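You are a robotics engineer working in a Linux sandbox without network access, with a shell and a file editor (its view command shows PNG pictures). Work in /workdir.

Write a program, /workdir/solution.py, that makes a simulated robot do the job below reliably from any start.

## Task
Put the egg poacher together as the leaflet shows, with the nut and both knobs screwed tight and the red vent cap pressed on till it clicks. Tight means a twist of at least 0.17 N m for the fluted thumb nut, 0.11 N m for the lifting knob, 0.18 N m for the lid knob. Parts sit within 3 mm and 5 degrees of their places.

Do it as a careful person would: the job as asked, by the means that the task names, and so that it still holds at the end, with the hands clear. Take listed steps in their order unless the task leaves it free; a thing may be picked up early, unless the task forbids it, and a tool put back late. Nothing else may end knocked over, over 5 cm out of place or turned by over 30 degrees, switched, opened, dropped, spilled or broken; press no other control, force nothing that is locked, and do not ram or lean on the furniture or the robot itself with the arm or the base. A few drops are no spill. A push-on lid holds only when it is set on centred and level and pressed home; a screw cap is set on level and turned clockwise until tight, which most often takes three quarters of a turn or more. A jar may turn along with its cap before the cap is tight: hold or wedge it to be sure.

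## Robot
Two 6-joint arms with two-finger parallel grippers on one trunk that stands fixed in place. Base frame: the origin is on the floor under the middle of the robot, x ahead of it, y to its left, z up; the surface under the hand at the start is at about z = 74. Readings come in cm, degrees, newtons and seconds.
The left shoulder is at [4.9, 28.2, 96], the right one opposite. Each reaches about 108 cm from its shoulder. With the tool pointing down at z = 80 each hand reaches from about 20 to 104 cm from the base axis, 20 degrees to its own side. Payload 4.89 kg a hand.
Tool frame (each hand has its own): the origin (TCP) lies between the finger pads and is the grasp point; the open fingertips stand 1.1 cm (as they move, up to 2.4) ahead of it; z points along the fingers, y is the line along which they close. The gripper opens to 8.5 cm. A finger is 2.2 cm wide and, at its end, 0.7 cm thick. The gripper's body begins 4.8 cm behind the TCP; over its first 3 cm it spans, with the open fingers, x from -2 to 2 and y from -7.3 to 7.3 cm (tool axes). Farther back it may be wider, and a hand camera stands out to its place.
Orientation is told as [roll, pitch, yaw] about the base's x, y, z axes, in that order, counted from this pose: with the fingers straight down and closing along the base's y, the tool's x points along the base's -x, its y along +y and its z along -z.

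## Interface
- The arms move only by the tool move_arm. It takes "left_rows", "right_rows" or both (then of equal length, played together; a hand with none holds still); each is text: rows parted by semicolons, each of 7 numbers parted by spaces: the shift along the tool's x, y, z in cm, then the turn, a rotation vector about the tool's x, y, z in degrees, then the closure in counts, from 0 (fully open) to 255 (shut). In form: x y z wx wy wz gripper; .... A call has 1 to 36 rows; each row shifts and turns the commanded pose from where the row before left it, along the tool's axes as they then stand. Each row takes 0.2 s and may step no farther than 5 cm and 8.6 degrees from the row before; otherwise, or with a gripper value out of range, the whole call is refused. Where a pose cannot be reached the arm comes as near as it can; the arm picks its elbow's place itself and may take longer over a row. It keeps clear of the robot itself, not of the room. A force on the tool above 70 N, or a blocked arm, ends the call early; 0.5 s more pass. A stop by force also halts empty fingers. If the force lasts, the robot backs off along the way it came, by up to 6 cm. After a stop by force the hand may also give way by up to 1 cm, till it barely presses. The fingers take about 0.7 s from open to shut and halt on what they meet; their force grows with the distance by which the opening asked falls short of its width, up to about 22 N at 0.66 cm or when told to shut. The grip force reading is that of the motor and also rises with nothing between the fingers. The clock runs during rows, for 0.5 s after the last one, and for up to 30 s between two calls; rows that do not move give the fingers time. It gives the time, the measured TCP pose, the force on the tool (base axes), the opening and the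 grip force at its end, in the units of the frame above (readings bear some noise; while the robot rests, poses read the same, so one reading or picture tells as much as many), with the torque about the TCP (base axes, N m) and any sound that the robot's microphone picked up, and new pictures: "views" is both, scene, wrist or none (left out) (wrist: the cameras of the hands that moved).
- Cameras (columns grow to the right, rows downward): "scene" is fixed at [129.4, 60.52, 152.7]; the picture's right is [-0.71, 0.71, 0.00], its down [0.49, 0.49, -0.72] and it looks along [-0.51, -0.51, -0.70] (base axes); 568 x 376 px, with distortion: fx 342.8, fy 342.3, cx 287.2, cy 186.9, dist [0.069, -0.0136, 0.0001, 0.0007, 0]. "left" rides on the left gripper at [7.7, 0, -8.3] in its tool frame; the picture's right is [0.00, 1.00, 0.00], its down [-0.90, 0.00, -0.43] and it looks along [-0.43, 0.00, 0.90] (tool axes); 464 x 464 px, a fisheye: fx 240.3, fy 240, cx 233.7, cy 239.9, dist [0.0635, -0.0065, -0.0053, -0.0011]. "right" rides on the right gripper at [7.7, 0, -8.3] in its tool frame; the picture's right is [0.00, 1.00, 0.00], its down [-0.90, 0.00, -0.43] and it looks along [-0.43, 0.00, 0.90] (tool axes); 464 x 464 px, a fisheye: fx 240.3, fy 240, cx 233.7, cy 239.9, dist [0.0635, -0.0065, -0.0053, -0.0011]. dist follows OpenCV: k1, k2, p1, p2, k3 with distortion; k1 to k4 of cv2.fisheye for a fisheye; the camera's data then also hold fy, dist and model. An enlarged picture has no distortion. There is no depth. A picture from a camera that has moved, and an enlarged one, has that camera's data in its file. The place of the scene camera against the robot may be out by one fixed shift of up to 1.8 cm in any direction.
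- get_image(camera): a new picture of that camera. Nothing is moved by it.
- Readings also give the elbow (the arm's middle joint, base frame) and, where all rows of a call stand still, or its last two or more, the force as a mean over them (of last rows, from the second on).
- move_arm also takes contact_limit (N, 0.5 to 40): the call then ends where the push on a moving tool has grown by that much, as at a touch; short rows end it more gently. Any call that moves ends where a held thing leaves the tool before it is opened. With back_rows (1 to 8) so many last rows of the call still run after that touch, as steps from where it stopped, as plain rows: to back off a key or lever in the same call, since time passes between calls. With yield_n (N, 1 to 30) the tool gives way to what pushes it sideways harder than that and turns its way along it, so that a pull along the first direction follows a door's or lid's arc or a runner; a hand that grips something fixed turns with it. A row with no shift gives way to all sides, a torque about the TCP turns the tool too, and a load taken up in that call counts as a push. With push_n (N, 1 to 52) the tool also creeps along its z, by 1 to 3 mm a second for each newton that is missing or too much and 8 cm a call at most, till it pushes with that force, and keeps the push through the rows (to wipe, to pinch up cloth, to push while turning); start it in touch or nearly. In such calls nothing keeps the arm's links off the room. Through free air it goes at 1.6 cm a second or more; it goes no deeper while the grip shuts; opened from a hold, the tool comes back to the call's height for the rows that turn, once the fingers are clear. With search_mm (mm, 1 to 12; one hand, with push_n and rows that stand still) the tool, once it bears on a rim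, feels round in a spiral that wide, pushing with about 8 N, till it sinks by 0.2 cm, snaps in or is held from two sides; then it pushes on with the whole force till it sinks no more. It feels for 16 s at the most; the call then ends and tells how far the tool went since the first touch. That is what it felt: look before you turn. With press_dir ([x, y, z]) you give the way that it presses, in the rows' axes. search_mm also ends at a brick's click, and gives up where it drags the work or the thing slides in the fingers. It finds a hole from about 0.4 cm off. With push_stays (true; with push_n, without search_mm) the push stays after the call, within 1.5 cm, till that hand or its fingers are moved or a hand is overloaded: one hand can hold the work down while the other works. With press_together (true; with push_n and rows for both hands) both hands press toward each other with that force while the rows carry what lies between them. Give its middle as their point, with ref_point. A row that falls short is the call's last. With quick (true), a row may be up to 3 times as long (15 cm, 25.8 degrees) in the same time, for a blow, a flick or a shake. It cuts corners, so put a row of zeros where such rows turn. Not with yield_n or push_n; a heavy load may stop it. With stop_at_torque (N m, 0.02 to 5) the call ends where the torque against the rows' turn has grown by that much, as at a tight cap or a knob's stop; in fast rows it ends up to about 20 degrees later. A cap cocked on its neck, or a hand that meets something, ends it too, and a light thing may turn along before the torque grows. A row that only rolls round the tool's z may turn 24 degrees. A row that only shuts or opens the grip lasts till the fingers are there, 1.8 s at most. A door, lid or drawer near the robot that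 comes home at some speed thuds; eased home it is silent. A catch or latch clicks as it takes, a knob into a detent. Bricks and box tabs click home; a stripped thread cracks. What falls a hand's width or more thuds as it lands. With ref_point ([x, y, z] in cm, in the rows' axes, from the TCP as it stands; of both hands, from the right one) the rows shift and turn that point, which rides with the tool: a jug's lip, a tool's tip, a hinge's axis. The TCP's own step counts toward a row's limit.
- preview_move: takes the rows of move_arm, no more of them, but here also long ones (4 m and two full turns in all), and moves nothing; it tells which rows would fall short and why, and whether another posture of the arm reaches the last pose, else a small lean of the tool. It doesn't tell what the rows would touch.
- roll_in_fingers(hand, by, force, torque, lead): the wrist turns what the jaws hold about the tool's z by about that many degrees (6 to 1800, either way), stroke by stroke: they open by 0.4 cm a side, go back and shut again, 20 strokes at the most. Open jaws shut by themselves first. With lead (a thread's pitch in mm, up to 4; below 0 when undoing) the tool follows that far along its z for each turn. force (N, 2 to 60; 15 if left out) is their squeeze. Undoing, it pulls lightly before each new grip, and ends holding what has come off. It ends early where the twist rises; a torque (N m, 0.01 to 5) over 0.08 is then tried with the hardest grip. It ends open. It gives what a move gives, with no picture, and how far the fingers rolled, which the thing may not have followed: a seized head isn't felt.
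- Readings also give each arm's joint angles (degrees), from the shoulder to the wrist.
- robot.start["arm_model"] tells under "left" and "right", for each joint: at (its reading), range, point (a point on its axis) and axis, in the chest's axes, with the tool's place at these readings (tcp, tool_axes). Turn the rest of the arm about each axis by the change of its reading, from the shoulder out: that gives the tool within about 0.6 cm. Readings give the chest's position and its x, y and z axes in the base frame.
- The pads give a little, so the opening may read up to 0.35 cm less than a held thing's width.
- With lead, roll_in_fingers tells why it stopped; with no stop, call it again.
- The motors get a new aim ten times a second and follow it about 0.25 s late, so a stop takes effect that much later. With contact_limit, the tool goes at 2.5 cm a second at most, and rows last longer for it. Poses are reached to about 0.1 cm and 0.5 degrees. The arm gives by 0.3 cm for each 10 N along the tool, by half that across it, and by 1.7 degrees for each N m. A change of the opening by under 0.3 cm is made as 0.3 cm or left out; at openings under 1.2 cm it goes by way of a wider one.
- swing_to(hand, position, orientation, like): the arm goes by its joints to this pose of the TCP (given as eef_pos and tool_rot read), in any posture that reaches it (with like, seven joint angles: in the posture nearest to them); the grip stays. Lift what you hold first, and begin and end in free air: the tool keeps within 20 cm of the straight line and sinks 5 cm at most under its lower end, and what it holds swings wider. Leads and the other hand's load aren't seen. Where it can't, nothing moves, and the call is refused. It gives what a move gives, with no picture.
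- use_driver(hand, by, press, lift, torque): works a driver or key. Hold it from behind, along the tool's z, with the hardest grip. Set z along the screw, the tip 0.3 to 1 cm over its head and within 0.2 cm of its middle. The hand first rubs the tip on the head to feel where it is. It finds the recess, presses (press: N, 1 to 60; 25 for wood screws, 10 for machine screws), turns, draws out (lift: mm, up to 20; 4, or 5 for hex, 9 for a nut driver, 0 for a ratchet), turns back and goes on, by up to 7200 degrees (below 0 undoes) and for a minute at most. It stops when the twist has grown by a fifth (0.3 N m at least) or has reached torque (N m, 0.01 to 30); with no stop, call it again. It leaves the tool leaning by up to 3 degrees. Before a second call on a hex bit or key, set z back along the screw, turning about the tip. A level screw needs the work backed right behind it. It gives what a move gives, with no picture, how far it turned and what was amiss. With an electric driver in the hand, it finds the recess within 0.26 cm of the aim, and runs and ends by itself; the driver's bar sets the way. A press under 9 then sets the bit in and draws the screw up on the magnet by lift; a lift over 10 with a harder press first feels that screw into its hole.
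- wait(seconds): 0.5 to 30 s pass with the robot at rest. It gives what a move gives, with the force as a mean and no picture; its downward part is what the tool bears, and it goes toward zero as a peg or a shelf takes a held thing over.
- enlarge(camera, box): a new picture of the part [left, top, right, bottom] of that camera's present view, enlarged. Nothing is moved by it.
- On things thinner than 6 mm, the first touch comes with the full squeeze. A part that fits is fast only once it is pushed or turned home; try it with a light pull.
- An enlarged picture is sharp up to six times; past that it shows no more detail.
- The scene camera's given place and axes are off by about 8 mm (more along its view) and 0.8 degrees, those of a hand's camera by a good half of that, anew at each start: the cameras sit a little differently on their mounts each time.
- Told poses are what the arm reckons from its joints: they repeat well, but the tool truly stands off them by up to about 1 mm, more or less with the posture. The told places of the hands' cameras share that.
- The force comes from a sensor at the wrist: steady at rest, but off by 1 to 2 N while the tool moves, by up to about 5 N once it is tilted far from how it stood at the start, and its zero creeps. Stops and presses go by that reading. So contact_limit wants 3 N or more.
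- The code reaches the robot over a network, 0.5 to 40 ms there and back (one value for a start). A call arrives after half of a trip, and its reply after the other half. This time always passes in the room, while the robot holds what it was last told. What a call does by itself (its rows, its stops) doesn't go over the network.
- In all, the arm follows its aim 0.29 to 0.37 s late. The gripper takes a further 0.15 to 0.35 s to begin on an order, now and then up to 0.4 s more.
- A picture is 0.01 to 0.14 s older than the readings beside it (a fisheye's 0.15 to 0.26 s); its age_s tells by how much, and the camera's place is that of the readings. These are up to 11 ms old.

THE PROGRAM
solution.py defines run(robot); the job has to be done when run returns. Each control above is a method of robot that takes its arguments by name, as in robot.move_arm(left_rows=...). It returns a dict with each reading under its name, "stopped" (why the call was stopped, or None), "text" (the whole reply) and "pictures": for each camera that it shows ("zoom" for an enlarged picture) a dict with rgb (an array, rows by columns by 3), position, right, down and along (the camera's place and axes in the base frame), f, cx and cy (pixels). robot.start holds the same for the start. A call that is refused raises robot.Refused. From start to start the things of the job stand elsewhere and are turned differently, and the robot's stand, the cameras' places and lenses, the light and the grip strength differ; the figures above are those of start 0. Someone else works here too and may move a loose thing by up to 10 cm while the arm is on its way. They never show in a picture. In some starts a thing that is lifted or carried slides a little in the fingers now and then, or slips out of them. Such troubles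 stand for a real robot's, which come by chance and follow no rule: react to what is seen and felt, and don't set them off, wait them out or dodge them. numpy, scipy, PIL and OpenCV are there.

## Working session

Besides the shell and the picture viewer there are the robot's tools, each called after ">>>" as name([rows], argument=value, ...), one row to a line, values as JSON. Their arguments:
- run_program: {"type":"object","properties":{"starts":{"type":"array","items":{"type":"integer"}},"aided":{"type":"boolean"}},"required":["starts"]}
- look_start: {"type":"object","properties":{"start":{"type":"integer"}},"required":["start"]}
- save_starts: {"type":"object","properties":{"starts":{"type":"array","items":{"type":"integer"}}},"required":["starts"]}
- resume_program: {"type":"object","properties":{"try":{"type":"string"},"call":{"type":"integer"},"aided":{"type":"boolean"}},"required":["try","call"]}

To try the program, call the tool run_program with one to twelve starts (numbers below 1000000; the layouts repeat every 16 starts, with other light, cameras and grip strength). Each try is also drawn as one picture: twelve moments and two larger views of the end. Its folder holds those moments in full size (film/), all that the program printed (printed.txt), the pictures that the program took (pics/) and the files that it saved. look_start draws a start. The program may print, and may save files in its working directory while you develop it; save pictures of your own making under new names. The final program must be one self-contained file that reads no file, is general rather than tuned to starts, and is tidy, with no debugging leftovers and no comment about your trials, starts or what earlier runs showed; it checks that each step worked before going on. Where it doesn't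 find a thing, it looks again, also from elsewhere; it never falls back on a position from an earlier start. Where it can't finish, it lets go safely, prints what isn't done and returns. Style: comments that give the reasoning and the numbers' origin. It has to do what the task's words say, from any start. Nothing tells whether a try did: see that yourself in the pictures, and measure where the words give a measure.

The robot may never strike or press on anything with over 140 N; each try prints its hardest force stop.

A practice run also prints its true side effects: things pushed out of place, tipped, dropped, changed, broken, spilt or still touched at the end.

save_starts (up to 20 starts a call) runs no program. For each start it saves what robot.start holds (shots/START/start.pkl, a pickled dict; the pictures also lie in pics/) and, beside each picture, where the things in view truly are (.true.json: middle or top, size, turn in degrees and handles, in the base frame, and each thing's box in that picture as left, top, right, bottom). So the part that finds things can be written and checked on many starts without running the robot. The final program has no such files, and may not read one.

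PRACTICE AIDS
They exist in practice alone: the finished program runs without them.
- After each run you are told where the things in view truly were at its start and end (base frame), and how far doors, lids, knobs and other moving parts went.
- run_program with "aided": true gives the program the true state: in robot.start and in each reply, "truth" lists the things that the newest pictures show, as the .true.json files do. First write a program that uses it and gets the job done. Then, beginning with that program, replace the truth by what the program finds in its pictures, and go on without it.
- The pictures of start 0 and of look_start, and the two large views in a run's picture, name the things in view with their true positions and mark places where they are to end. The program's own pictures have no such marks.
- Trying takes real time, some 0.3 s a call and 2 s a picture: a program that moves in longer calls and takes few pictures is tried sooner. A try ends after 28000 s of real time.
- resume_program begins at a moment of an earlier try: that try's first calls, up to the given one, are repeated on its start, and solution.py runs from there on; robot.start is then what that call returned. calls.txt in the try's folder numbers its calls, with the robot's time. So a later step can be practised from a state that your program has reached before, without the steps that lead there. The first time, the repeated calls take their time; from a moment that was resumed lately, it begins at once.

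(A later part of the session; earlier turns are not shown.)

```bash
cd /workdir; cat src/30_view.py src/35_find.py src/40_arm.py
```

```text
# ----------------------------------------------------------------------------
# Pictures, and fitting a shape's edges to them
# ----------------------------------------------------------------------------

def sample(image, uv):
    """The image's values at these pixels; uv is rows x columns x 2."""
    return cv2.remap(image, uv.astype(np.float32), None, cv2.INTER_LINEAR, borderMode=cv2.BORDER_REPLICATE)


# An edge counts fully from this step in tone over two pixels; grain stays under half of it.
EDGE = 0.12


def edge_field(tones, blur):
    """Each pixel's edge as a vector at twice the angle of its normal, so that
    it does not matter which side is the brighter. It is 1 long on the crest
    of any clear edge, however strong, and falls off beside it."""
    tones = cv2.GaussianBlur(tones, (0, 0), blur)
    du, dv = (cv2.Sobel(tones, -1, k, 1 - k, scale=blur / 8) for k in (1, 0))
    field = cv2.merge([(du * du - dv * dv).sum(2), 2 * (du * dv).sum(2)])
    power = np.hypot(field[..., 0], field[..., 1]) + 1e-9
    crest = cv2.dilate(power, np.ones((2 * math.ceil(1.5 * blur) + 1,) * 2, np.uint8))
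    return field * (np.tanh(crest * (2 / EDGE) ** 2) / np.sqrt(power * crest))[..., None]


def doubled(normals):
    u, v = normals.T
    return np.c_[u * u - v * v, 2 * u * v]


class View:
    """A picture with its camera. mount corrects the told place of the camera;
    blinds are (solid, pose) pairs that stand in front of it."""

    def __init__(self, picture, mount=np.eye(4), blinds=()):
        self.lens = {k: v for k, v in picture.items() if k != "rgb"}
        self.rgb = picture["rgb"]
        self.told = shift(*picture["position"])
        u, _, vt = np.linalg.svd(np.c_[picture["right"], picture["down"], picture["along"]])
        self.told[:3, :3] = u @ vt
        self.pose = self.told @ mount
        self.blinds = list(blinds)

    def pixels(self, points, pose=None):
        x, y, z = np.moveaxis(apply(inv(self.pose if pose is None else pose), points), -1, 0)
        lens = self.lens
        k = lens.get("dist")
        if lens.get("model") == "fisheye":
            r = np.hypot(x, y) + 1e-9
            angle = np.minimum(np.arctan2(r, z), 1.4)
            scale = angle * np.polyval([*k[::-1], 1], angle ** 2) / r
            a, b = x * scale, y * scale
        else:
            a, b = x / np.maximum(z, 1e-3), y / np.maximum(z, 1e-3)
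            if k is not None:
                r2 = np.minimum(a * a + b * b, 2.0)
                scale = np.polyval([k[4], k[1], k[0], 1], r2)
                a, b = (a * scale + 2 * k[2] * a * b + k[3] * (r2 + 2 * a * a),
                        b * scale + 2 * k[3] * a * b + k[2] * (r2 + 2 * b * b))
        return np.stack([lens["cx"] + lens["f"] * a, lens["cy"] + lens.get("fy", lens["f"]) * b], -1)

    def inside(self, uv, border=4):
        h, w = self.rgb.shape[:2]
        ok = (uv.min(-1) > border) & (uv[..., 0] < w - 1 - border) & (uv[..., 1] < h - 1 - border)
        if self.lens.get("model") == "fisheye":      # its corners are black
            ok &= np.hypot(uv[..., 0] - self.lens["cx"], uv[..., 1] - self.lens["cy"]) < 0.55 * w
        return ok

    def unhidden(self, points):
        seen = np.ones(len(points), bool)
        for solid, pose in self.blinds:
            back = inv(pose)
            seen[seen] = ~solid.hides(apply(back, points[seen]), apply(back, self.pose[:3, 3]), 0.12)
        return seen

    def pixel_size(self, point):
        return np.linalg.norm(point - self.pose[:3, 3]) / self.lens["f"]

    @cached_property
    def tones(self):
        """Brightness, redness and yellowness as logarithms, so that neither
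        exposure nor colour cast changes an edge's strength. The two colours
        count more, because wood grain and shadows are mostly brightness."""
        r, g, b = cv2.split(np.log(cv2.GaussianBlur(self.rgb.astype(np.float32), (0, 0), 0.7) + 25))
        return cv2.merge([(r + g + b) / 3, 1.5 * (r - g), 1.0 * (g - b)])

    def outline(self, shape, pose, count):
        """Up to count visible edge points of a part: in its own frame, as
        pixels, and the normals there."""
        eye = apply(inv(pose), self.pose[:3, 3])
        size = self.pixel_size(apply(pose, shape.middle))
        points, along = shape.edge_points(eye, min(2 * size, shape.radius / 12))
        keep = np.nonzero(self.inside(self.pixels(apply(pose, points))))[0]
        keep = keep[::len(keep) // (3 * count) + 1]
        keep = keep[shape.unhidden(points[keep], eye)]
        keep = keep[self.unhidden(apply(pose, points[keep]))]
        keep = keep[::len(keep) // count + 1]
        points, along = points[keep], along[keep]
        uv = self.pixels(apply(pose, points))
        way = self.pixels(apply(pose, points + 0.01 * along)) - uv
        length = np.linalg.norm(way, axis=1)
        seen = length > 0.003 / size      # not seen end-on
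        return points[seen], uv[seen], way[seen, ::-1] * [1, -1] / length[seen, None]

    def edges_near(self, uv, normals, reach):
        """Per point: how far along its normal the best edge lies, and its strength."""
        steps = np.arange(-reach - 1.5, reach + 1.6, 0.5)
        line = uv[:, None] + steps[None, :, None] * normals[:, None]
        beside = normals[:, None, ::-1] * [1, -1]
        tones = sum(sample(self.tones, line + k * beside) for k in (-2, -1, 0, 1, 2)) / 5
        step = np.linalg.norm(tones[:, 4:] - tones[:, :-4], axis=2)
        mid, before, after = step[:, 1:-1], step[:, :-2], step[:, 2:]
        at = steps[3:-3]
        merit = np.sqrt(mid) * np.exp(-0.5 * (at / (0.7 * reach)) ** 2) * ((mid >= before) & (mid > after))
        i, k = np.arange(len(uv)), merit.argmax(1)
        a, b, c = before[i, k], mid[i, k], after[i, k]
        offset = at[k] + 0.25 * np.clip((a - c) / np.minimum(a - 2 * b + c, -1e-6), -1, 1)
        return offset, b * (merit[i, k] > 0)


# The ways in which a pose may stray when a part is fitted: each column is a
# shift and turn in the part's frame, one sigma long. The last is about its axis.
UPRIGHT = np.diag([2, 2, 0, 0, 0, 10.0])
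ANY_HEIGHT = np.diag([2, 2, 1, 0, 0, 10.0])
ANY_POSE = np.diag([0.5, 0.5, 0.5, 2.5, 2.5, 5])


def search(shape, views, poses, span, grain, count=160):
    """Slides each pose by up to span cm over the level plane, in steps of
    grain; gives the pose whose outline best meets the pictures' edges."""
    axis = np.arange(-math.ceil(span / grain), math.ceil(span / grain) + 1) * grain
    moves = np.array([(x, y, 0) for x in axis for y in axis if math.hypot(x, y) <= span + grain / 2])
    scores = np.zeros((len(poses), len(moves)))
    for view in views:
        field = edge_field(view.tones, max(1.0, 0.7 * grain / view.pixel_size(apply(poses[0], shape.middle))))
        for k, pose in enumerate(poses):
            points, _, normals = view.outline(shape, pose, count)
            if len(points):
                moved = view.pixels(apply(pose, points)[None] + moves[:, None])
                met = np.maximum((sample(field, moved) * doubled(normals)).sum(2), 0) - 0.1
                scores[k] += (met * view.inside(moved)).sum(1) / max(len(points), count / 2)
    k, move = np.unravel_index(scores.argmax(), scores.shape)
    return shift(*moves[move]) @ poses[k]


def edge_terms(shape, view, pose, reach, count=500):
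    """One picture's share in a fit: how far each edge lies from the outline
    (pixels), its weight, and how that changes with the part's and with the
    camera's pose."""
    points, uv, normals = view.outline(shape, pose, count)
    if len(points) < 8:
        return np.zeros(0), np.zeros(0), np.zeros((0, 6)), np.zeros((0, 6))
    offset, strength = view.edges_near(uv, normals, reach)
    placed, probes = apply(pose, points), [nudge(d) for d in np.eye(6) * 0.01]
    by_part = [((view.pixels(apply(pose @ d, points)) - uv) * normals).sum(1) / 0.01 for d in probes]
    by_camera = [((view.pixels(placed, view.pose @ d) - uv) * normals).sum(1) / 0.01 for d in probes]
    return offset, np.clip(2 * strength / EDGE - 0.6, 0, 1), np.array(by_part).T, np.array(by_camera).T


def robust_step(offset, weight, slopes, reach, strayed):
    """A Gauss-Newton step, in sigmas, that ignores stray edges and keeps near the prior."""
    step = np.zeros(len(strayed))
    for share in (0.8, 0.5, 0.3, 0.25, 0.25):
        # Neighbouring points share their errors, so each counts as 1.5 px uncertain.
        w = weight / (1 + ((offset - slopes @ step) / (share * reach)) ** 2) ** 2 / 1.5 ** 2
        step = np.linalg.solve(slopes.T @ (slopes * w[:, None]) + np.eye(len(step)), slopes.T @ (w * offset) - strayed)
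    return step


def fit(shape, views, pose, leeway=UPRIGHT, reaches=(8, 5, 3.5, 2.5, 2.5)):
    """Refines a pose; also gives the share of the outline that lies on edges."""
    first, strayed = pose, np.zeros(leeway.shape[1])
    for reach in reaches:
        offset, weight, slopes, _ = map(np.concatenate, zip(*(edge_terms(shape, v, pose, reach) for v in views)))
        if len(offset) < 20:
            return first, 0.0
        # The shape's own errors do not average out: a picture is worth some 40 points.
        step = robust_step(offset, weight * min(1, 40 * len(views) / len(offset)), slopes @ leeway, reach, strayed)
        pose, strayed = pose @ nudge(leeway @ step), strayed + step
    return pose, float(np.mean(weight * (abs(offset - slopes @ leeway @ step) < 1.3)))


def agreement(shape, views, pose):
    """The share of the outline that lies on edges, with the pose as it is."""
    return fit(shape, views, pose, 0 * UPRIGHT, [2.5])[1]


def near_and_far(view, pose):
    """The pose moved along the line of sight by as much as a camera may be
    out along its view before it is calibrated."""
    way = pose[:3, 3] - view.pose[:3, 3]
    return [shift(*(way * far / np.linalg.norm(way))) @ pose for far in (0, -0.8, 0.8, -1.6, 1.6, -2.4, 2.4)]


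def fit_mount(shape, views, pose):
    """Finds the camera's error on its mount from several views of one part
    that stood still. Gives the mount, the part's pose and the share on edges."""
    # The stated errors of a hand camera, which are larger along its view.
    sigma = np.r_[ANY_HEIGHT.diagonal(), 0.5, 0.5, 1.5, 0.6, 0.6, 0.6]
    # Each view is first fitted alone, since the error moves it by many pixels.
    own = [fit(shape, [v], search(shape, [v], near_and_far(v, pose), 2.0, 0.1), ANY_POSE) for v in views]
    seen = [inv(v.pose) @ p for v, (p, _) in zip(views, own)]
    mount, strayed = np.eye(4), np.zeros(12)
    for _ in range(4):
        rows = []
        for view, local in zip(views, seen):
            trial = copy.copy(view)
            trial.pose = view.told @ mount
            points, uv, normals = view.outline(shape, view.pose @ local, 200)
            now = trial.pixels(apply(pose, points))
            moved = [trial.pixels(apply(pose @ nudge(d), points)) for d in np.eye(6) * 0.01]
            moved += [trial.pixels(apply(pose, points), trial.pose @ nudge(d)) for d in np.eye(6) * 0.01]
            rows.append((((uv - now) * normals).sum(1), np.array([((m - now) * normals).sum(1) / 0.01 for m in moved]).T))
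        offset, slopes = map(np.concatenate, zip(*rows))
        step = robust_step(offset, np.ones(len(offset)), slopes * sigma, 200, strayed)
        pose, mount, strayed = pose @ nudge((step * sigma)[:6]), mount @ nudge((step * sigma)[6:]), strayed + step
    for reach in (7, 5, 4, 3):
        for view in views:
            view.pose = view.told @ mount
        offset, weight, a, b = map(np.concatenate, zip(*(edge_terms(shape, v, pose, reach) for v in views)))
        step = robust_step(offset, weight, np.c_[a, b] * sigma, reach, strayed)
        pose, mount, strayed = pose @ nudge((step * sigma)[:6]), mount @ nudge((step * sigma)[6:]), strayed + step
    for view in views:
        view.pose = view.told @ mount
    return mount, pose, float(np.mean(weight * (abs(offset) < 1.5)))


# ----------------------------------------------------------------------------
# Finding parts: first by colour and size from above, then by their edges
# ----------------------------------------------------------------------------

# Redness and yellowness against those of the wooden table, as View.tones measures them.
HUES = {"table": (0, 0), "grey": (-0.31, -0.12), "yellow": (-0.12, 0.37), "blue": (-0.74, -0.45), "red": (0.82, -0.09)}
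HUE_OF = {CUP: "yellow", LIFTING_KNOB: "blue", CAP: "red"}
CELL = 0.3               # cm; the side of a square of the map from above
WIDEST_LOOK = 48         # degrees from straight down; farther out the parts' sides hide their tops

Sighting = namedtuple("Sighting", "score kind pose")


def about_middle(kind, angle):
    """The turn of a part on the spot: about its axis, or the handle's middle."""
    x = kind.shape.middle[0] if kind is HANDLE else 0
    return level(x, 0, 0, angle) @ shift(-x)


@lru_cache(maxsize=None)
def stencils(kind):
    """A part's widest level from above: its height, and for each turn that
    matters the turn, the cells that the part covers and a band around them."""
    top = kind.shape.solids[0].corners[:, 2].max()
    solids = [s for s in kind.shape.solids if abs(s.corners[:, 2].max() - top) < 0.1]
    half = math.ceil((kind.shape.radius + 2) / CELL)
    angles = {HANDLE: range(0, 180, 6), TRIVET: range(0, 120, 6), PLATE: range(0, 90, 10)}.get(kind, [0])
    result = []
    for angle in angles:
        pose = shift(-kind.shape.middle[0] * (kind is HANDLE)) @ about_middle(kind, angle)
        cover = np.zeros((2 * half + 1,) * 2, np.uint8)
        for solid in solids:
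            corners = np.rint(apply(pose, solid.corners)[:, :2] / CELL * 0.97).astype(np.int32) + half
            cv2.fillConvexPoly(cover, cv2.convexHull(corners), 1)
        for x, y, _, radius in HOLE_DISCS * (kind is PLATE):
            cv2.circle(cover, np.rint(apply(pose, (x, y, 0))[:2] / CELL).astype(int) + half, round(radius / CELL), 0, -1)
        away = cv2.distanceTransform(1 - cover, cv2.DIST_L2, 3) * CELL
        band = (away > 0.5) & (away < 1.4)
        result.append((pose, (cover / cover.sum()).astype(np.float32), (band / band.sum()).astype(np.float32)))
    return top, result


class HueMap:
    """A picture's colours, sorted into the known hues and redrawn from above."""

    def __init__(self, view, table):
        self.view, self.table = view, table
        self.free = np.ones(view.rgb.shape[:2], np.float32)
        for solid, pose in view.blinds:
            corners = view.pixels(apply(pose, solid.corners)).astype(np.int32)
            cv2.fillConvexPoly(self.free, cv2.convexHull(corners), 0)
        reach = (view.pose[2, 3] - table) * math.tan(math.radians(WIDEST_LOOK))
        self.xs, self.ys = (np.arange(c - reach, c + reach, CELL) for c in view.pose[:2, 3])
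        colours, valid = self.colours(0)
        # The table is the reddest of the large things in view.
        colours = colours[valid]
        self.wood = np.median(colours[colours[:, 0] > np.percentile(colours[:, 0], 35)], 0)

    def colours(self, height):
        points = np.stack([*np.meshgrid(self.xs, self.ys), np.full((len(self.ys), len(self.xs)), self.table + height)], -1)
        uv = self.view.pixels(points)
        return sample(self.view.tones, uv)[..., 1:], self.view.inside(uv) & (sample(self.free, uv) > 0.9)

    def hues(self, height):
        """For each hue, the cells of the level at this height that show it."""
        colours, valid = self.colours(height)
        nearest = np.argmin([np.linalg.norm(colours - self.wood - hue, axis=2) for hue in HUES.values()], 0)
        return {name: ((nearest == k) & valid).astype(np.float32) for k, name in enumerate(HUES)}

    def sightings(self, kind, count):
        """The likeliest places of a part: its own hue, with table all round it."""
        height, turns = stencils(kind)
        hues = self.hues(height)
        scores = np.array([cv2.filter2D(hues[HUE_OF.get(kind, "grey")], -1, cover, borderType=cv2.BORDER_CONSTANT)
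                           * cv2.filter2D(hues["table"], -1, band, borderType=cv2.BORDER_CONSTANT) for _, cover, band in turns])
        best, found = scores.max(0), []
        for _ in range(count):
            row, col = np.unravel_index(best.argmax(), best.shape)
            pose = shift(self.xs[col], self.ys[row], self.table) @ turns[scores[:, row, col].argmax()][0]
            found.append(Sighting(float(best[row, col]), kind, pose))
            cv2.circle(best, (int(col), int(row)), round(1.5 * kind.shape.radius / CELL), 0, -1)
        return found


def locate(kind, views, pose, span, sweep=0.0, leeway=UPRIGHT):
    """Fits a part that lies within span cm and sweep degrees of pose."""
    shape, leeway = kind.shape, leeway if kind.period else leeway[:, :-1]
    grain = max(span / 14, shape.radius / 45)
    # Long or three-armed things meet no edge until their turn is nearly right.
    turns = np.arange(-12, 13, 3) if sweep and kind in (HANDLE, TRIVET, PLATE, HANDLED_PAN) else [0]
    found = search(shape, views, [pose @ about_middle(kind, a) for a in turns], span, grain)
    # Where little of the part shows, the search may be misled by what stands around it.
    searched, kept = fit(shape, views, found, leeway), fit(shape, views, pose, leeway)
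    pose, share = searched if searched[1] > kept[1] + 0.03 else kept
    if not (sweep > 12 and kind.period):
        return pose, share
    if kind is HANDLE:      # only its holes tell its two ends apart
        turned = [pose @ about_middle(kind, 180)] * (sweep >= 180)
    else:
        half = min(sweep, kind.period / 2)
        sectors = np.array_split(np.linspace(-half, half, math.ceil(half) + 1), math.ceil(half / 20))
        turned = [search(kind.marks, views, [pose @ turn(z=a) for a in sector], shape.radius / 70, shape.radius / 70, 80)
                  for sector in sectors]
    fits = [(pose, share)] + [fit(shape, views, p, leeway) for p in turned]
    return max(fits, key=lambda result: result[1] + agreement(kind.marks, views, result[0]))


def identify(kind, view, pose):
    """Fits a sighting in a picture whose camera may be uncalibrated."""
    pose = search(kind.shape, [view], near_and_far(view, pose), 1.5, max(0.1, kind.shape.radius / 45), 80)
    return locate(kind, [view], pose, 0.8, 180, ANY_HEIGHT)


def find_leaflet(views, table):
    """The leaflet stands between the arms and faces away from the robot."""
    poses = [level(x, y, table, yaw) for x in range(30, 85, 12) for y in range(-24, 37, 12) for yaw in (-6, 0, 6)]
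    pose = search(LEAFLET.shape, views, poses, 9, 1.0, 60)
    return search(LEAFLET.shape, views, [pose @ turn(z=a) for a in range(-6, 7)], 2, 0.4)


# ----------------------------------------------------------------------------
# An arm's reach and bulk
# ----------------------------------------------------------------------------

CAMERA_PLACE = np.array([7.7, 0, -8.3])          # in the tool's frame, as stated
UP = np.array([0.0, 0.0, 1.0])
PAD_BALLS = 24


@lru_cache(maxsize=64)
def hand_balls(opening):
    """Balls (x, y, z, radius) that fill the gripper; the pads come first."""
    tip, y = tip_ahead(opening), opening / 2
    pads = [(x, s * (y + 0.35), tip - z, 0.36) for s in (1, -1) for x in (-0.78, -0.26, 0.26, 0.78) for z in (0.34, 0.9, 1.5)]
    finger = [(x, y + 0.75, tip - z, 0.65) for x in (-0.45, 0.45) for z in (1.6, 2.4, 3.2)]
    finger += [(x, y + 1.5, tip - 4.8, 1.4) for x in (-0.6, 0.6)] + [(0, y / 2 + 3.4, -4.9, 1.9), (0, 4.6, -7.2, 2.2)]
    body = [(0, 0, -8.7, 3.9), (0, 0, -12, 4.3), (8.2, 0, -9.5, 2.3), (5.5, 0, -11, 1.5)]
    return np.array(pads + [(x, s * y, z, r) for s in (1, -1) for x, y, z, r in finger] + body)


@lru_cache(maxsize=64)
def hand_solids(opening):
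    """What the gripper hides of its own camera's view."""
    tip, y = tip_ahead(opening), opening / 2
    pad = block(-1.1, 1.1, y, y + 0.7, tip - 3.75, tip)
    back = np.vstack([block(-0.9, 0.9, y + 0.6, y + 1.4, tip - 1.0, tip - 0.8), block(-1.3, 1.3, y, y + 1.7, tip - 4.8, tip - 3.8)])
    link = np.vstack([block(-1.9, 1.9, y + 0.1, y + 3.1, tip - 4.0, tip - 3.9), block(-2, 2, 0.6, 6.8, -8, -7)])
    return [Solid(s * [1, side, 1]) for s in (pad, back, link) for side in (1, -1)] + [Solid(block(-3.4, 3.4, -4, 4, -12, -4.8))]


class Arm:
    """The elbow-up posture of an arm, solved in closed form. A posture is six
    angles (radians): heading, upper arm from upright, elbow, wrist pitch from
    level, wrist swing, and the tool's roll from the arm's heading."""

    def __init__(self, model, chest):
        points, axes = np.array(model["point"]), np.array(model["axis"])
        self.shoulder = apply(chest, points[0])
        side = (points - points[0]) @ axes[1]
        flat = points - np.outer(side, axes[1])
        self.inward = np.sign(side[1])
        self.offset = side[5]
        self.upper, self.fore = np.linalg.norm(flat[3] - flat[1]), np.linalg.norm(flat[4] - flat[3])
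        self.wrist = abs((points[6] - points[5]) @ axes[5])
        self.spare = 0.0             # cm; grows if the arm touches something after all
        self.length = abs((np.array(model["tcp"]) - points[5]) @ axes[6])

    def solve(self, poses):
        """Postures for these poses, and which of them are within reach."""
        tool_x, tool_z = poses[..., :3, 0], poses[..., :3, 2]
        w = poses[..., :3, 3] - self.length * tool_z - self.shoulder
        out = np.maximum(np.hypot(w[..., 0], w[..., 1]), 20)
        heading = np.arctan2(w[..., 1], w[..., 0]) - np.arcsin(self.offset / out)
        ahead, left = self.plane(heading)
        pitch = np.arctan2(-(tool_z * ahead).sum(-1), -tool_z[..., 2])
        swing = np.arcsin(np.clip((tool_z * left).sum(-1), -1, 1))
        link = np.cos(pitch)[..., None] * ahead - np.sin(pitch)[..., None] * UP
        roll = np.arctan2(-(tool_x * np.cross(link, tool_z)).sum(-1), -(tool_x * link).sum(-1))
        r, z = ((w - self.wrist * link) * ahead).sum(-1), (w - self.wrist * link)[..., 2]
        elbow = np.arccos(np.clip((r * r + z * z - self.upper ** 2 - self.fore ** 2) / (2 * self.upper * self.fore), -1, 1))
        lift = np.arctan2(r, z) - np.arctan2(self.fore * np.sin(elbow), self.upper + self.fore * np.cos(elbow))
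        # Well inside the joints' ranges: elbow 2 to 164, roll up to 175 degrees.
        ok = (elbow > math.radians(11)) & (elbow < math.radians(155)) & (abs(roll) < math.radians(166))
        return np.stack([heading, lift, elbow, pitch, swing, roll], -1), ok

    @staticmethod
    def plane(heading):
        c, s = np.cos(heading), np.sin(heading)
        return np.stack([c, s, 0 * c], -1), np.stack([-s, c, 0 * c], -1)

    def links(self, q):
        heading, lift, elbow, pitch, swing, roll = (q[..., k, None] for k in range(6))
        ahead, left = self.plane(heading[..., 0])
        bend = self.shoulder + self.upper * (np.sin(lift) * ahead + np.cos(lift) * UP)
        wrist = bend + self.fore * (np.sin(lift + elbow) * ahead + np.cos(lift + elbow) * UP)
        link = np.cos(pitch) * ahead - np.sin(pitch) * UP
        tool_z = np.sin(swing) * left - np.cos(swing) * np.cross(link, left)
        tool_x = -np.cos(roll) * link - np.sin(roll) * np.cross(link, tool_z)
        return left, bend, wrist, wrist + self.offset * left + self.wrist * link, tool_x, tool_z

    def poses(self, q):
        *_, head, tool_x, tool_z = self.links(q)
        T = np.zeros(q.shape[:-1] + (4, 4))
        T[..., :3, :] = np.stack([tool_x, np.cross(tool_z, tool_x), tool_z, head + self.length * tool_z], -1)
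        T[..., 3, 3] = 1
        return T

    def balls(self, q):
        """Balls that fill the links of this UR5e arm. The upper arm counts as a
        slab as thick and wide as the housings at its ends: 12.2 by 13.4 cm."""
        left, bend, wrist, head, _, tool_z = self.links(q)
        side = self.inward * left
        along = (bend - self.shoulder) / self.upper
        below = np.cross(left, along)
        runs = [(self.shoulder + 13.9 * side, bend + 13.9 * side, 6.3, 6.3, 16), (bend + side, wrist + side, 6.3, 4.6, 12),
                (wrist - 1.5 * side, wrist + 13.4 * side, 4.5, 4.5, 5), (wrist + 13.4 * side, head, 4.5, 4.5, 4),
                (head - 2 * tool_z, head + 9 * tool_z, 4.5, 4.5, 4)]
        runs += [(self.shoulder + 3.5 * below + k * side, bend + 3.5 * below + k * side + 2 * along, 2.9, 2.9, 18) for k in (10, 18)]
        points = [a + (b - a) * t for a, b, *_, n in runs for t in np.linspace(0, 1, n)]
        return np.stack(points, -2), np.concatenate([np.linspace(*run[2:]) for run in runs]) + self.spare
```

```bash
cd /workdir; cat src/45_hand.py src/50_plan.py
```

```text
# ----------------------------------------------------------------------------
# Driving one hand
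# ----------------------------------------------------------------------------

ROWS_A_CALL = 36
SHUT = 255
TOUCH = 4.0              # N; the force reading is off by up to 2 N in motion
SHARPEST_BOX = 78        # px; an enlarged picture is sharp up to six times
LEAST_FIELD = 8.0        # cm; a closer view shows more detail than the shapes have
GIVE = np.array([0.015, 0.015, 0.03])    # cm per N across and along an upright tool, as stated


class Trouble(Exception):
    """A step did not work; it may be tried again."""


def straight(start, goal, step, step_angle=6.0):
    """Evenly spaced poses on the straight line from start (left out) to goal."""
    six = six_of(inv(start) @ goal)
    count = math.ceil(max(np.linalg.norm(six[:3]) / step, np.linalg.norm(six[3:]) / step_angle, 1))
    return [start @ nudge(six * k / count) for k in range(1, count + 1)]


def paced(poses, pace):
    """Picks one pose a row from a finely drawn way: at most pace cm and twice
    as many degrees apart, and slow at ends and bends, where the arm's lag
    would cut the corner."""
    fine = np.array(poses[:1].tolist() + [p for a, b in zip(poses, poses[1:]) for p in straight(a, b, 0.25, 0.5)])
    steps = np.array([six_of(inv(a) @ b) for a, b in zip(fine, fine[1:])])
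    length = np.maximum(np.linalg.norm(steps[:, :3], axis=1), np.linalg.norm(steps[:, 3:], axis=1) / 2) + 1e-9
    at = np.r_[0, np.cumsum(length)]
    heading = np.diff(fine[:, :3, 3], axis=0) / length[:, None]
    bends = np.r_[0, at[1:-1][np.linalg.norm(np.diff(heading, axis=0), axis=1) > 0.4], at[-1]]
    picked, k = [], 0
    while k < len(fine) - 1:
        stride = min(pace, 0.7 + 0.45 * abs(bends - at[k]).min())
        k = max(k + 1, np.searchsorted(at, at[k] + stride, "right") - 1)
        picked.append(fine[k])
    return picked


class Hand:
    """An arm with its gripper and camera, and their latest readings."""

    def __init__(self, robot, name):
        self.robot, self.name = robot, name
        chest = shift(*robot.start["chest position"])
        chest[:3, :3] = np.transpose(robot.start["chest axes"])
        self.arm = Arm(robot.start["arm_model"][name], chest)
        self.read(robot.start)
        self.aim = self.pose         # the commanded pose, from which rows count
        self.first_view = View(robot.start["pictures"][name])
        self.camera = inv(self.pose) @ self.first_view.told
        self.mount = np.eye(4)       # the camera's error, once it is measured
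        self.closure = 0
        self.part = self.grip = None
        self.hold = None             # the tool's pose in the held part's frame, as last seen
        self.origin = None           # where that part was taken from
        self.bias = None             # what a free fit of the held part gets wrong
        self.tare = None             # the free force reading, while the hand works in touch
        self.heard = ""

    def read(self, reply):
        def get(key):
            return np.array(reply[f"{self.name}_{key}"], float)

        self.pose = shift(*get("eef_pos"))
        self.pose[:3, :3] = Rotation.from_euler("xyz", get("tool_rot"), degrees=True).as_matrix() @ TOOL_DOWN[:3, :3]
        self.opening = float(get("opening"))
        self.force, self.torque = get("contact_force"), get("wrist_torque")

    def call(self, control, **arguments):
        reply = getattr(self.robot, control)(**arguments)
        self.read(reply)
        self.heard += reply["text"]
        if "leant on" in reply["text"]:
            self.arm.spare += 0.7
            reply["stopped"] = reply["stopped"] or "the arm touched something"
        bent = np.zeros(3) if self.tare is None else GIVE * (self.force - self.tare)
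        # The arm lands within about 0.05 cm and 0.3 degrees of its aim, by chance;
        # chasing that would double it. A larger difference is no chance.
        off = six_of(inv(self.aim) @ shift(*-bent) @ self.pose)
        lost = bool(reply["stopped"]) or control != "move_arm"
        shares = [1.0 if lost or np.linalg.norm(v) > most else 0.25 for v, most in ((off[:3], 0.11), (off[3:], 0.5))]
        self.aim = self.aim @ nudge(off * np.repeat(shares, 3))
        return reply

    @property
    def posture(self):
        return self.arm.solve(self.pose)[0]

    @property
    def push(self):
        """How hard the hand presses down."""
        return self.force[2] - self.tare[2]

    @property
    def held_pose(self):
        return self.pose @ inv(self.hold)

    def play(self, poses, still=0, closures=None, **options):
        """One row for each pose, then some that stand still. Gives the last reply."""
        poses = list(poses) or [self.aim]
        poses += poses[-1:] * still
        closures = closures or [self.closure] * len(poses)
        for first in range(0, len(poses), ROWS_A_CALL):
            rows = []
            for pose, closure in zip(poses[first:first + ROWS_A_CALL], closures[first:]):
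                rows.append(" ".join(f"{v:.4f}" for v in six_of(inv(self.aim) @ pose)) + f" {closure}")
                self.aim = pose
            reply = self.call("move_arm", **{f"{self.name}_rows": ";".join(rows)}, **options)
            if reply["stopped"]:
                break
        return reply

    def line(self, goal, step=1.0, **options):
        return self.play(straight(self.aim, goal, step, min(6.0, 4 * step)), **options)

    def settle(self, goal, step=0.6):
        """Goes straight to a pose near by, as exactly as the arm can."""
        for _ in range(3):
            if self.line(goal, step, still=1)["stopped"]:
                raise Trouble("the hand met something")
            far, angle = gap(self.pose, goal)
            if far < 0.11 and angle < 0.5:
                return

    def set_closure(self, opening):
        self.closure = int(np.clip(round(SHUT * (1 - opening / FULL_OPENING)), 0, SHUT))

    def move_fingers(self, opening):
        """They begin up to 0.75 s late and need 0.7 s for their whole way."""
        self.set_closure(opening)
        return self.play([self.aim], still=4)

    def blinds(self):
        return [(solid, self.pose) for solid in hand_solids(round(self.opening, 1))]

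    def picture(self):
        return View(self.robot.get_image(camera=self.name)["pictures"][self.name], self.mount, self.blinds())

    def close_up(self, points, margin=0.5):
        """An enlarged picture of these points, with margin cm around them."""
        view = copy.copy(self.first_view)
        view.pose = self.pose @ self.camera @ self.mount
        size = view.rgb.shape[0]
        uv = np.clip(view.pixels(points), 0, size)
        low, high = uv.min(0), uv.max(0)
        pixel = view.pixel_size(points.mean(0))
        side = int(np.clip(max(*(high - low + 2 * margin / pixel), LEAST_FIELD / pixel), SHARPEST_BOX, 0.8 * size))
        left, top = (int(v) for v in np.clip((low + high - side) / 2, 0, size - side))
        reply = self.robot.enlarge(camera=self.name, box=[left, top, left + side, top + side])
        return View(reply["pictures"]["zoom"], self.mount, self.blinds())


# ----------------------------------------------------------------------------
# Planning: which hand takes a part with which grip, and by which way it goes
# ----------------------------------------------------------------------------

LEAST_ROOM = 0.12        # a grip may come this near to other things
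WAY_ROOM = 1.5           # and an arm on its way this near
CRUISE = 7.5             # the hand crosses the table above any part that may have been moved there
BACK_OFF = 5.0           # the hand looks, and comes in, from this far behind a grip

# goal is where the part is to go; rise is how far above it the hand comes in.
Move = namedtuple("Move", "cost hand grip goal")
Goal = namedtuple("Goal", "poses rise spins")


def raised(poses, height):
    return shift(z=height) @ poses


def place_balls(poses, balls):
    return np.einsum("mij,kj->mki", poses[:, :3, :3], balls[:, :3]) + poses[:, None, :3, 3]


class Planner:
    """Knows the table's height, the parts and the hands."""

    def __init__(self, hands, table):
        self.hands, self.table = hands, table
        self.parts = []
        self.bare = None             # a polygon that is known to be table top
        self.random = np.random.default_rng(0)

    def the(self, kind):
        return next(part for part in self.parts if part.kind is kind)

    def supposing(self, parts):
        """A planner for a table with these parts on it."""
        other = copy.copy(self)
        other.parts = parts
        return other

    def room(self, points, radii, skip=()):
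        """For each row of balls, the least room to the parts."""
        least = np.full(len(points), 9.0)
        radii = np.broadcast_to(radii, points.shape[:2])
        for part in self.parts:
            if part not in skip:
                far = np.linalg.norm(points - part.middle, axis=2) - radii
                rows, cols = np.nonzero(far < 1.5 * part.kind.shape.radius + 3)
                np.minimum.at(least, rows, part.distance(points[rows, cols]) - radii[rows, cols])
        return least

    def arm_room(self, hand, q, opening, skip=(), load=None):
        """The least room of arm, gripper and load (balls in the tool's frame)."""
        poses, gripper = hand.arm.poses(q), hand_balls(round(opening, 1))
        links, radii = hand.arm.balls(q)
        balls = gripper if load is None else np.vstack([gripper, load])
        points, radii = np.concatenate([links, place_balls(poses, balls)], 1), np.r_[radii, balls[:, 3]]
        least = self.room(points, radii, skip)
        # Grips bring the pads close to the table on purpose; the rest keeps off it.
        height = points[..., 2] - radii - self.table
        height[:, links.shape[1]:links.shape[1] + PAD_BALLS + 20] += 1.0
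        return np.minimum(least, height.min(1))

    def pose_costs(self, hand, poses, opening, skip=(), load=None):
        """Low where the hand has room and reach to spare; infinite where it can't be."""
        q, ok = hand.arm.solve(poses)
        costs = np.full(len(poses), np.inf)
        if ok.any():
            room = self.arm_room(hand, q[ok], opening, skip, load)
            elbow, roll = np.degrees(q[ok, 2]), abs(np.degrees(q[ok, 5]))
            strain = np.maximum(25 - elbow, 0) / 15 + np.maximum(roll - 140, 0) / 25 + roll / 400
            costs[ok] = np.where(room < LEAST_ROOM, np.inf, 2 * np.maximum(1.2 - room, 0) ** 2 + strain)
        return costs

    def column_costs(self, hand, part, grips, tools, backs):
        """The cost of gripping or releasing at tools, coming from backs."""
        costs = np.zeros(len(grips))
        for opening in {g.opening for g in grips}:
            rows = np.array([g.opening == opening for g in grips])
            for share in (0.0, 1.0, 0.5):
                rows &= np.isfinite(costs)
                poses = tools[rows] + share * (backs[rows] - tools[rows])
                costs[rows] = np.maximum(costs[rows], self.pose_costs(hand, poses, opening, [part]))
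        return costs

    def table_costs(self, hand, part, poses, grips):
        """The cost of each grip on the part as it stands on the table at poses."""
        holds = np.array([g.hold for g in grips])
        poses = np.broadcast_to(poses, holds.shape)
        tools = poses @ holds
        backs = tools @ shift(z=-BACK_OFF)
        costs = self.column_costs(hand, part, grips, tools, backs)
        rows = np.isfinite(costs)
        # The camera and the gripper's body must clear the part itself,
        bulk = hand_balls(FULL_OPENING)[-4:]
        own = distance_to(part.kind.body, np.eye(4), place_balls(holds[rows], bulk)) - bulk[:, 3]
        costs[rows] += np.where(own.min(1, initial=9) < 0.3, np.inf, 0)
        # and the part, as it is lifted, the things around it.
        for share in (0.3, 0.65, 1.0):
            rows = np.isfinite(costs)
            lifted = poses[rows] + share * (backs[rows] - tools[rows])
            room = self.room(place_balls(lifted, part.kind.balls), part.kind.balls[:, 3], [part])
            costs[rows] += np.where(room < 0, np.inf, 0.3 * np.maximum(0.8 - room, 0))
        return costs + [g.cost for g in grips]

    def goal_costs(self, hand, part, grip, goal):
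        """The cost of putting the part into each of the goal's poses."""
        tools = goal.poses @ grip.hold
        costs = self.column_costs(hand, part, [grip] * len(tools), tools, raised(tools, goal.rise))
        if goal.spins:       # the wrist will turn clockwise from here, by strokes
            for angle in (40, 80, 120):
                rows = np.isfinite(costs)
                costs[rows] += 0.2 * self.pose_costs(hand, tools[rows] @ turn(z=angle), grip.opening, [part])
        return costs

    def direct(self, part, pose, goal, hands=None):
        """The best way to take the part from pose straight to its place, or None."""
        best = Move(np.inf, None, None, None)
        grips = [g for g in part.kind.grips if g.fits]
        for hand in hands or self.hands:
            costs = self.table_costs(hand, part, pose, grips)
            for k in np.argsort(costs):
                if costs[k] >= best.cost:
                    break
                after = self.goal_costs(hand, part, grips[k], goal)
                if costs[k] + after.min() < best.cost:
                    best = Move(costs[k] + after.min(), hand, grips[k], goal.poses[after.argmin()])
        return best if best.hand else None

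    def ease(self, part):
        """The cost of the best grip on a part where it lies."""
        return min(self.table_costs(hand, part, part.pose, part.kind.grips).min() for hand in self.hands)

    def free_places(self, part, pose):
        """Spots for the part on known table top; for each the poses in twelve turns, and their room."""
        low, cell = self.bare.min(0) - 12, 0.5

        def cells(points):
            return np.rint((points[..., :2] - low) / cell).astype(np.int32)

        ground = np.zeros(cells(self.bare.max(0) + 12)[::-1], np.uint8)
        cv2.fillConvexPoly(ground, cells(self.bare), 1)
        inside = cv2.distanceTransform(ground, cv2.DIST_L2, 5) * cell
        ground[:] = 1
        taken = [apply(other.pose, other.kind.shape.corners) for other in self.parts if other is not part]
        # The handle will stand out over the table and shut in what lies below it.
        taken.append(apply(self.the(PAN).pose @ HANDLE_SEAT, block(-2, 19, -4, 4, 0, 0)))
        for corners in taken:
            cv2.fillConvexPoly(ground, cv2.convexHull(cells(corners)), 0)
        apart = cv2.distanceTransform(ground, cv2.DIST_L2, 5) * cell
        spots = np.argwhere(inside[::6, ::6] > 2)[:, ::-1] * 6 * cell + low
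        turns = np.array([level(0, 0, 0, yaw_of(pose) + a) @ shift(*-part.kind.shape.middle[:2]) for a in range(0, 360, 30)])
        balls = part.kind.balls
        col, row = np.moveaxis(cells(place_balls(turns, balls)[None, ..., :2] + spots[:, None, None]), -1, 0)
        rooms = np.where(inside[row, col].min(2) > 0, (apart[row, col] - balls[:, 3]).min(2), 0)
        return [(spot, shift(*spot, self.table) @ turns, room) for spot, room in zip(spots, rooms) if room.max() > 1.5]

    def set_downs(self, part, pose, places):
        """For each place in turn, the ways to move the part there from pose, the best first."""
        takes = []
        for hand in self.hands:
            costs = self.table_costs(hand, part, pose, part.kind.grips)
            takes += [(costs[k], hand, part.kind.grips[k]) for k in np.argsort(costs)[:4] if np.isfinite(costs[k])]
        turned = np.minimum(np.arange(12), 12 - np.arange(12)) / 20
        for _, poses, rooms in places if takes else []:
            free, moves = rooms > 1.5, []
            for cost, hand, grip in takes:
                costs = cost + turned[free] + self.table_costs(hand, part, poses[free], [grip] * free.sum())
                moves += [Move(c, hand, grip, p) for c, p in zip(costs + np.maximum(4 - rooms[free], 0) / 3, poses[free]) if c < np.inf]
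            yield sorted(moves, key=lambda move: move.cost)

    def fitters(self, part, goal):
        """The hands that could put the part in its place at all."""
        grips = sorted((g for g in part.kind.grips if g.fits), key=lambda g: g.cost)
        return [hand for hand in self.hands if any(self.goal_costs(hand, part, g, goal).min() < np.inf for g in grips)]

    def detour(self, part, pose, goal, depth=2):
        """The first move of a way that sets the part down and takes it anew:
        from far off it is fetched with leaning fingers, or passed between hands."""
        hands = self.fitters(part, goal)
        here = apply(pose, part.kind.shape.middle)[:2]

        def dislike(place):
            spot, _, rooms = place
            stretch = {hand: math.dist(spot, hand.arm.shoulder[:2]) for hand in self.hands}
            # Upright fingers reach 90 cm from a shoulder; 80 leaves the elbow high.
            return (math.dist(spot, here) + 4 * max(min(stretch[hand] for hand in hands) - 80, 0)
                    + (len(hands) == 1) * max(max(stretch.values()) - 85, 0) + 5 * max(4 - rooms.max(), 0))

        if not hands:
            return None
        found, halfway = [], []
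        for moves in self.set_downs(part, pose, sorted(self.free_places(part, pose), key=dislike)[:60]):
            halfway += moves[:1]
            for move in moves[:5]:
                then = self.direct(part, move.goal, goal, hands)
                if then:
                    found.append(move._replace(cost=move.cost + then.cost))
                    break
            if len(found) >= 5:
                break
        if not found and depth > 1:
            for move in sorted(halfway, key=lambda move: move.cost)[:6]:
                then = self.detour(part, move.goal, goal, depth - 1)
                if then:
                    return move._replace(cost=move.cost + then.cost + 2)
        return min(found, key=lambda move: move.cost, default=None)

    def lifted_posture(self, hand, pose, height):
        """The posture that far above pose, drawn in toward the shoulder as need be."""
        inward = np.r_[hand.arm.shoulder[:2] - pose[:2, 3], 0]
        poses = np.array([shift(*(inward * k / np.linalg.norm(inward) + height * UP)) @ pose for k in range(0, 16)])
        q, _ = hand.arm.solve(poses)
        return q[np.argmax(q[:, 2] > math.radians(14))]

    def way(self, hand, start, goal, opening, skip=(), load=None):
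        """Poses from start to goal. The arm goes by its joints, which keeps it
        within reach, and as low as the things on the table allow."""
        ends, _ = hand.arm.solve(np.array([start, goal]))
        others = [(other.arm.balls(other.posture), hand_balls(FULL_OPENING)[-4:], other.pose) for other in self.hands if other is not hand]

        def room(q):
            least = self.arm_room(hand, q, opening, skip, load)
            (theirs, radii), bulk, pose = others[0]
            theirs, radii = np.vstack([theirs, apply(pose, bulk[:, :3]), pose[:3, 3]]), np.r_[radii, bulk[:, 3], 7]
            ours, our_radii = hand.arm.balls(q)
            ours = np.concatenate([ours, hand.arm.poses(q)[:, None, :3, 3]], 1)
            apart = np.linalg.norm(ours[:, :, None] - theirs, axis=3) - np.r_[our_radii, 10][:, None] - radii
            return np.minimum(least, apart.min((1, 2)))

        def through(vias):
            knots = np.array([ends[0], *vias, ends[1]])
            poses = hand.arm.poses(knots)
            steps = [math.ceil(max(gap(a, b)[0] / 1.2, np.degrees(abs(qb - qa)).max() / 4, 1))
                     for a, b, qa, qb in zip(poses, poses[1:], knots, knots[1:])]
            return np.vstack([knots[:1]] + [np.linspace(a, b, n + 1)[1:] for a, b, n in zip(knots, knots[1:], steps)])

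        def candidates():
            yield []
            for up, down in sorted(itertools.product((0, 3, 7, 12, 18, 26, 34), repeat=2), key=sum)[1:]:
                yield [self.lifted_posture(hand, start, up), self.lifted_posture(hand, goal, down)]
            for _ in range(250):
                vias = [self.lifted_posture(hand, shift(*self.random.normal(0, 7, 2)) @ pose, self.random.uniform(0, 30))
                        for pose in (start, goal)]
                for via in vias:
                    via[3:5] *= self.random.random()
                    via[5] = ends[0, 5] + (ends[1, 5] - ends[0, 5]) * self.random.random()
                yield vias

        def height(poses):
            balls = np.vstack([hand_balls(round(opening, 1))] + [load] * (load is not None))
            return (place_balls(poses, balls)[..., 2] - balls[:, 3]).min(1) - self.table

        at_ends, end_heights = room(ends) - 0.1, height(np.array([start, goal])) - 0.3
        for tried, vias in enumerate(candidates()):
            q = through(vias)
            poses = hand.arm.poses(q)
            # Near a low or cramped end, what is asked for grows from what that end has.
            from_ends = [np.linalg.norm(poses[:, :3, 3] - pose[:3, 3], axis=1) for pose in (start, goal)]
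            cruise = np.minimum(CRUISE, np.min([h + 0.4 * d for h, d in zip(end_heights, from_ends)], 0))
            if tried < 100 and (height(poses) < cruise).any():
                continue
            needed = np.minimum(WAY_ROOM, np.min([a + 0.15 * np.maximum(d - 2, 0) for a, d in zip(at_ends, from_ends)], 0))
            if (room(q[::4]) >= needed[::4]).all() and (room(q) >= needed).all():
                return poses
        return None
```

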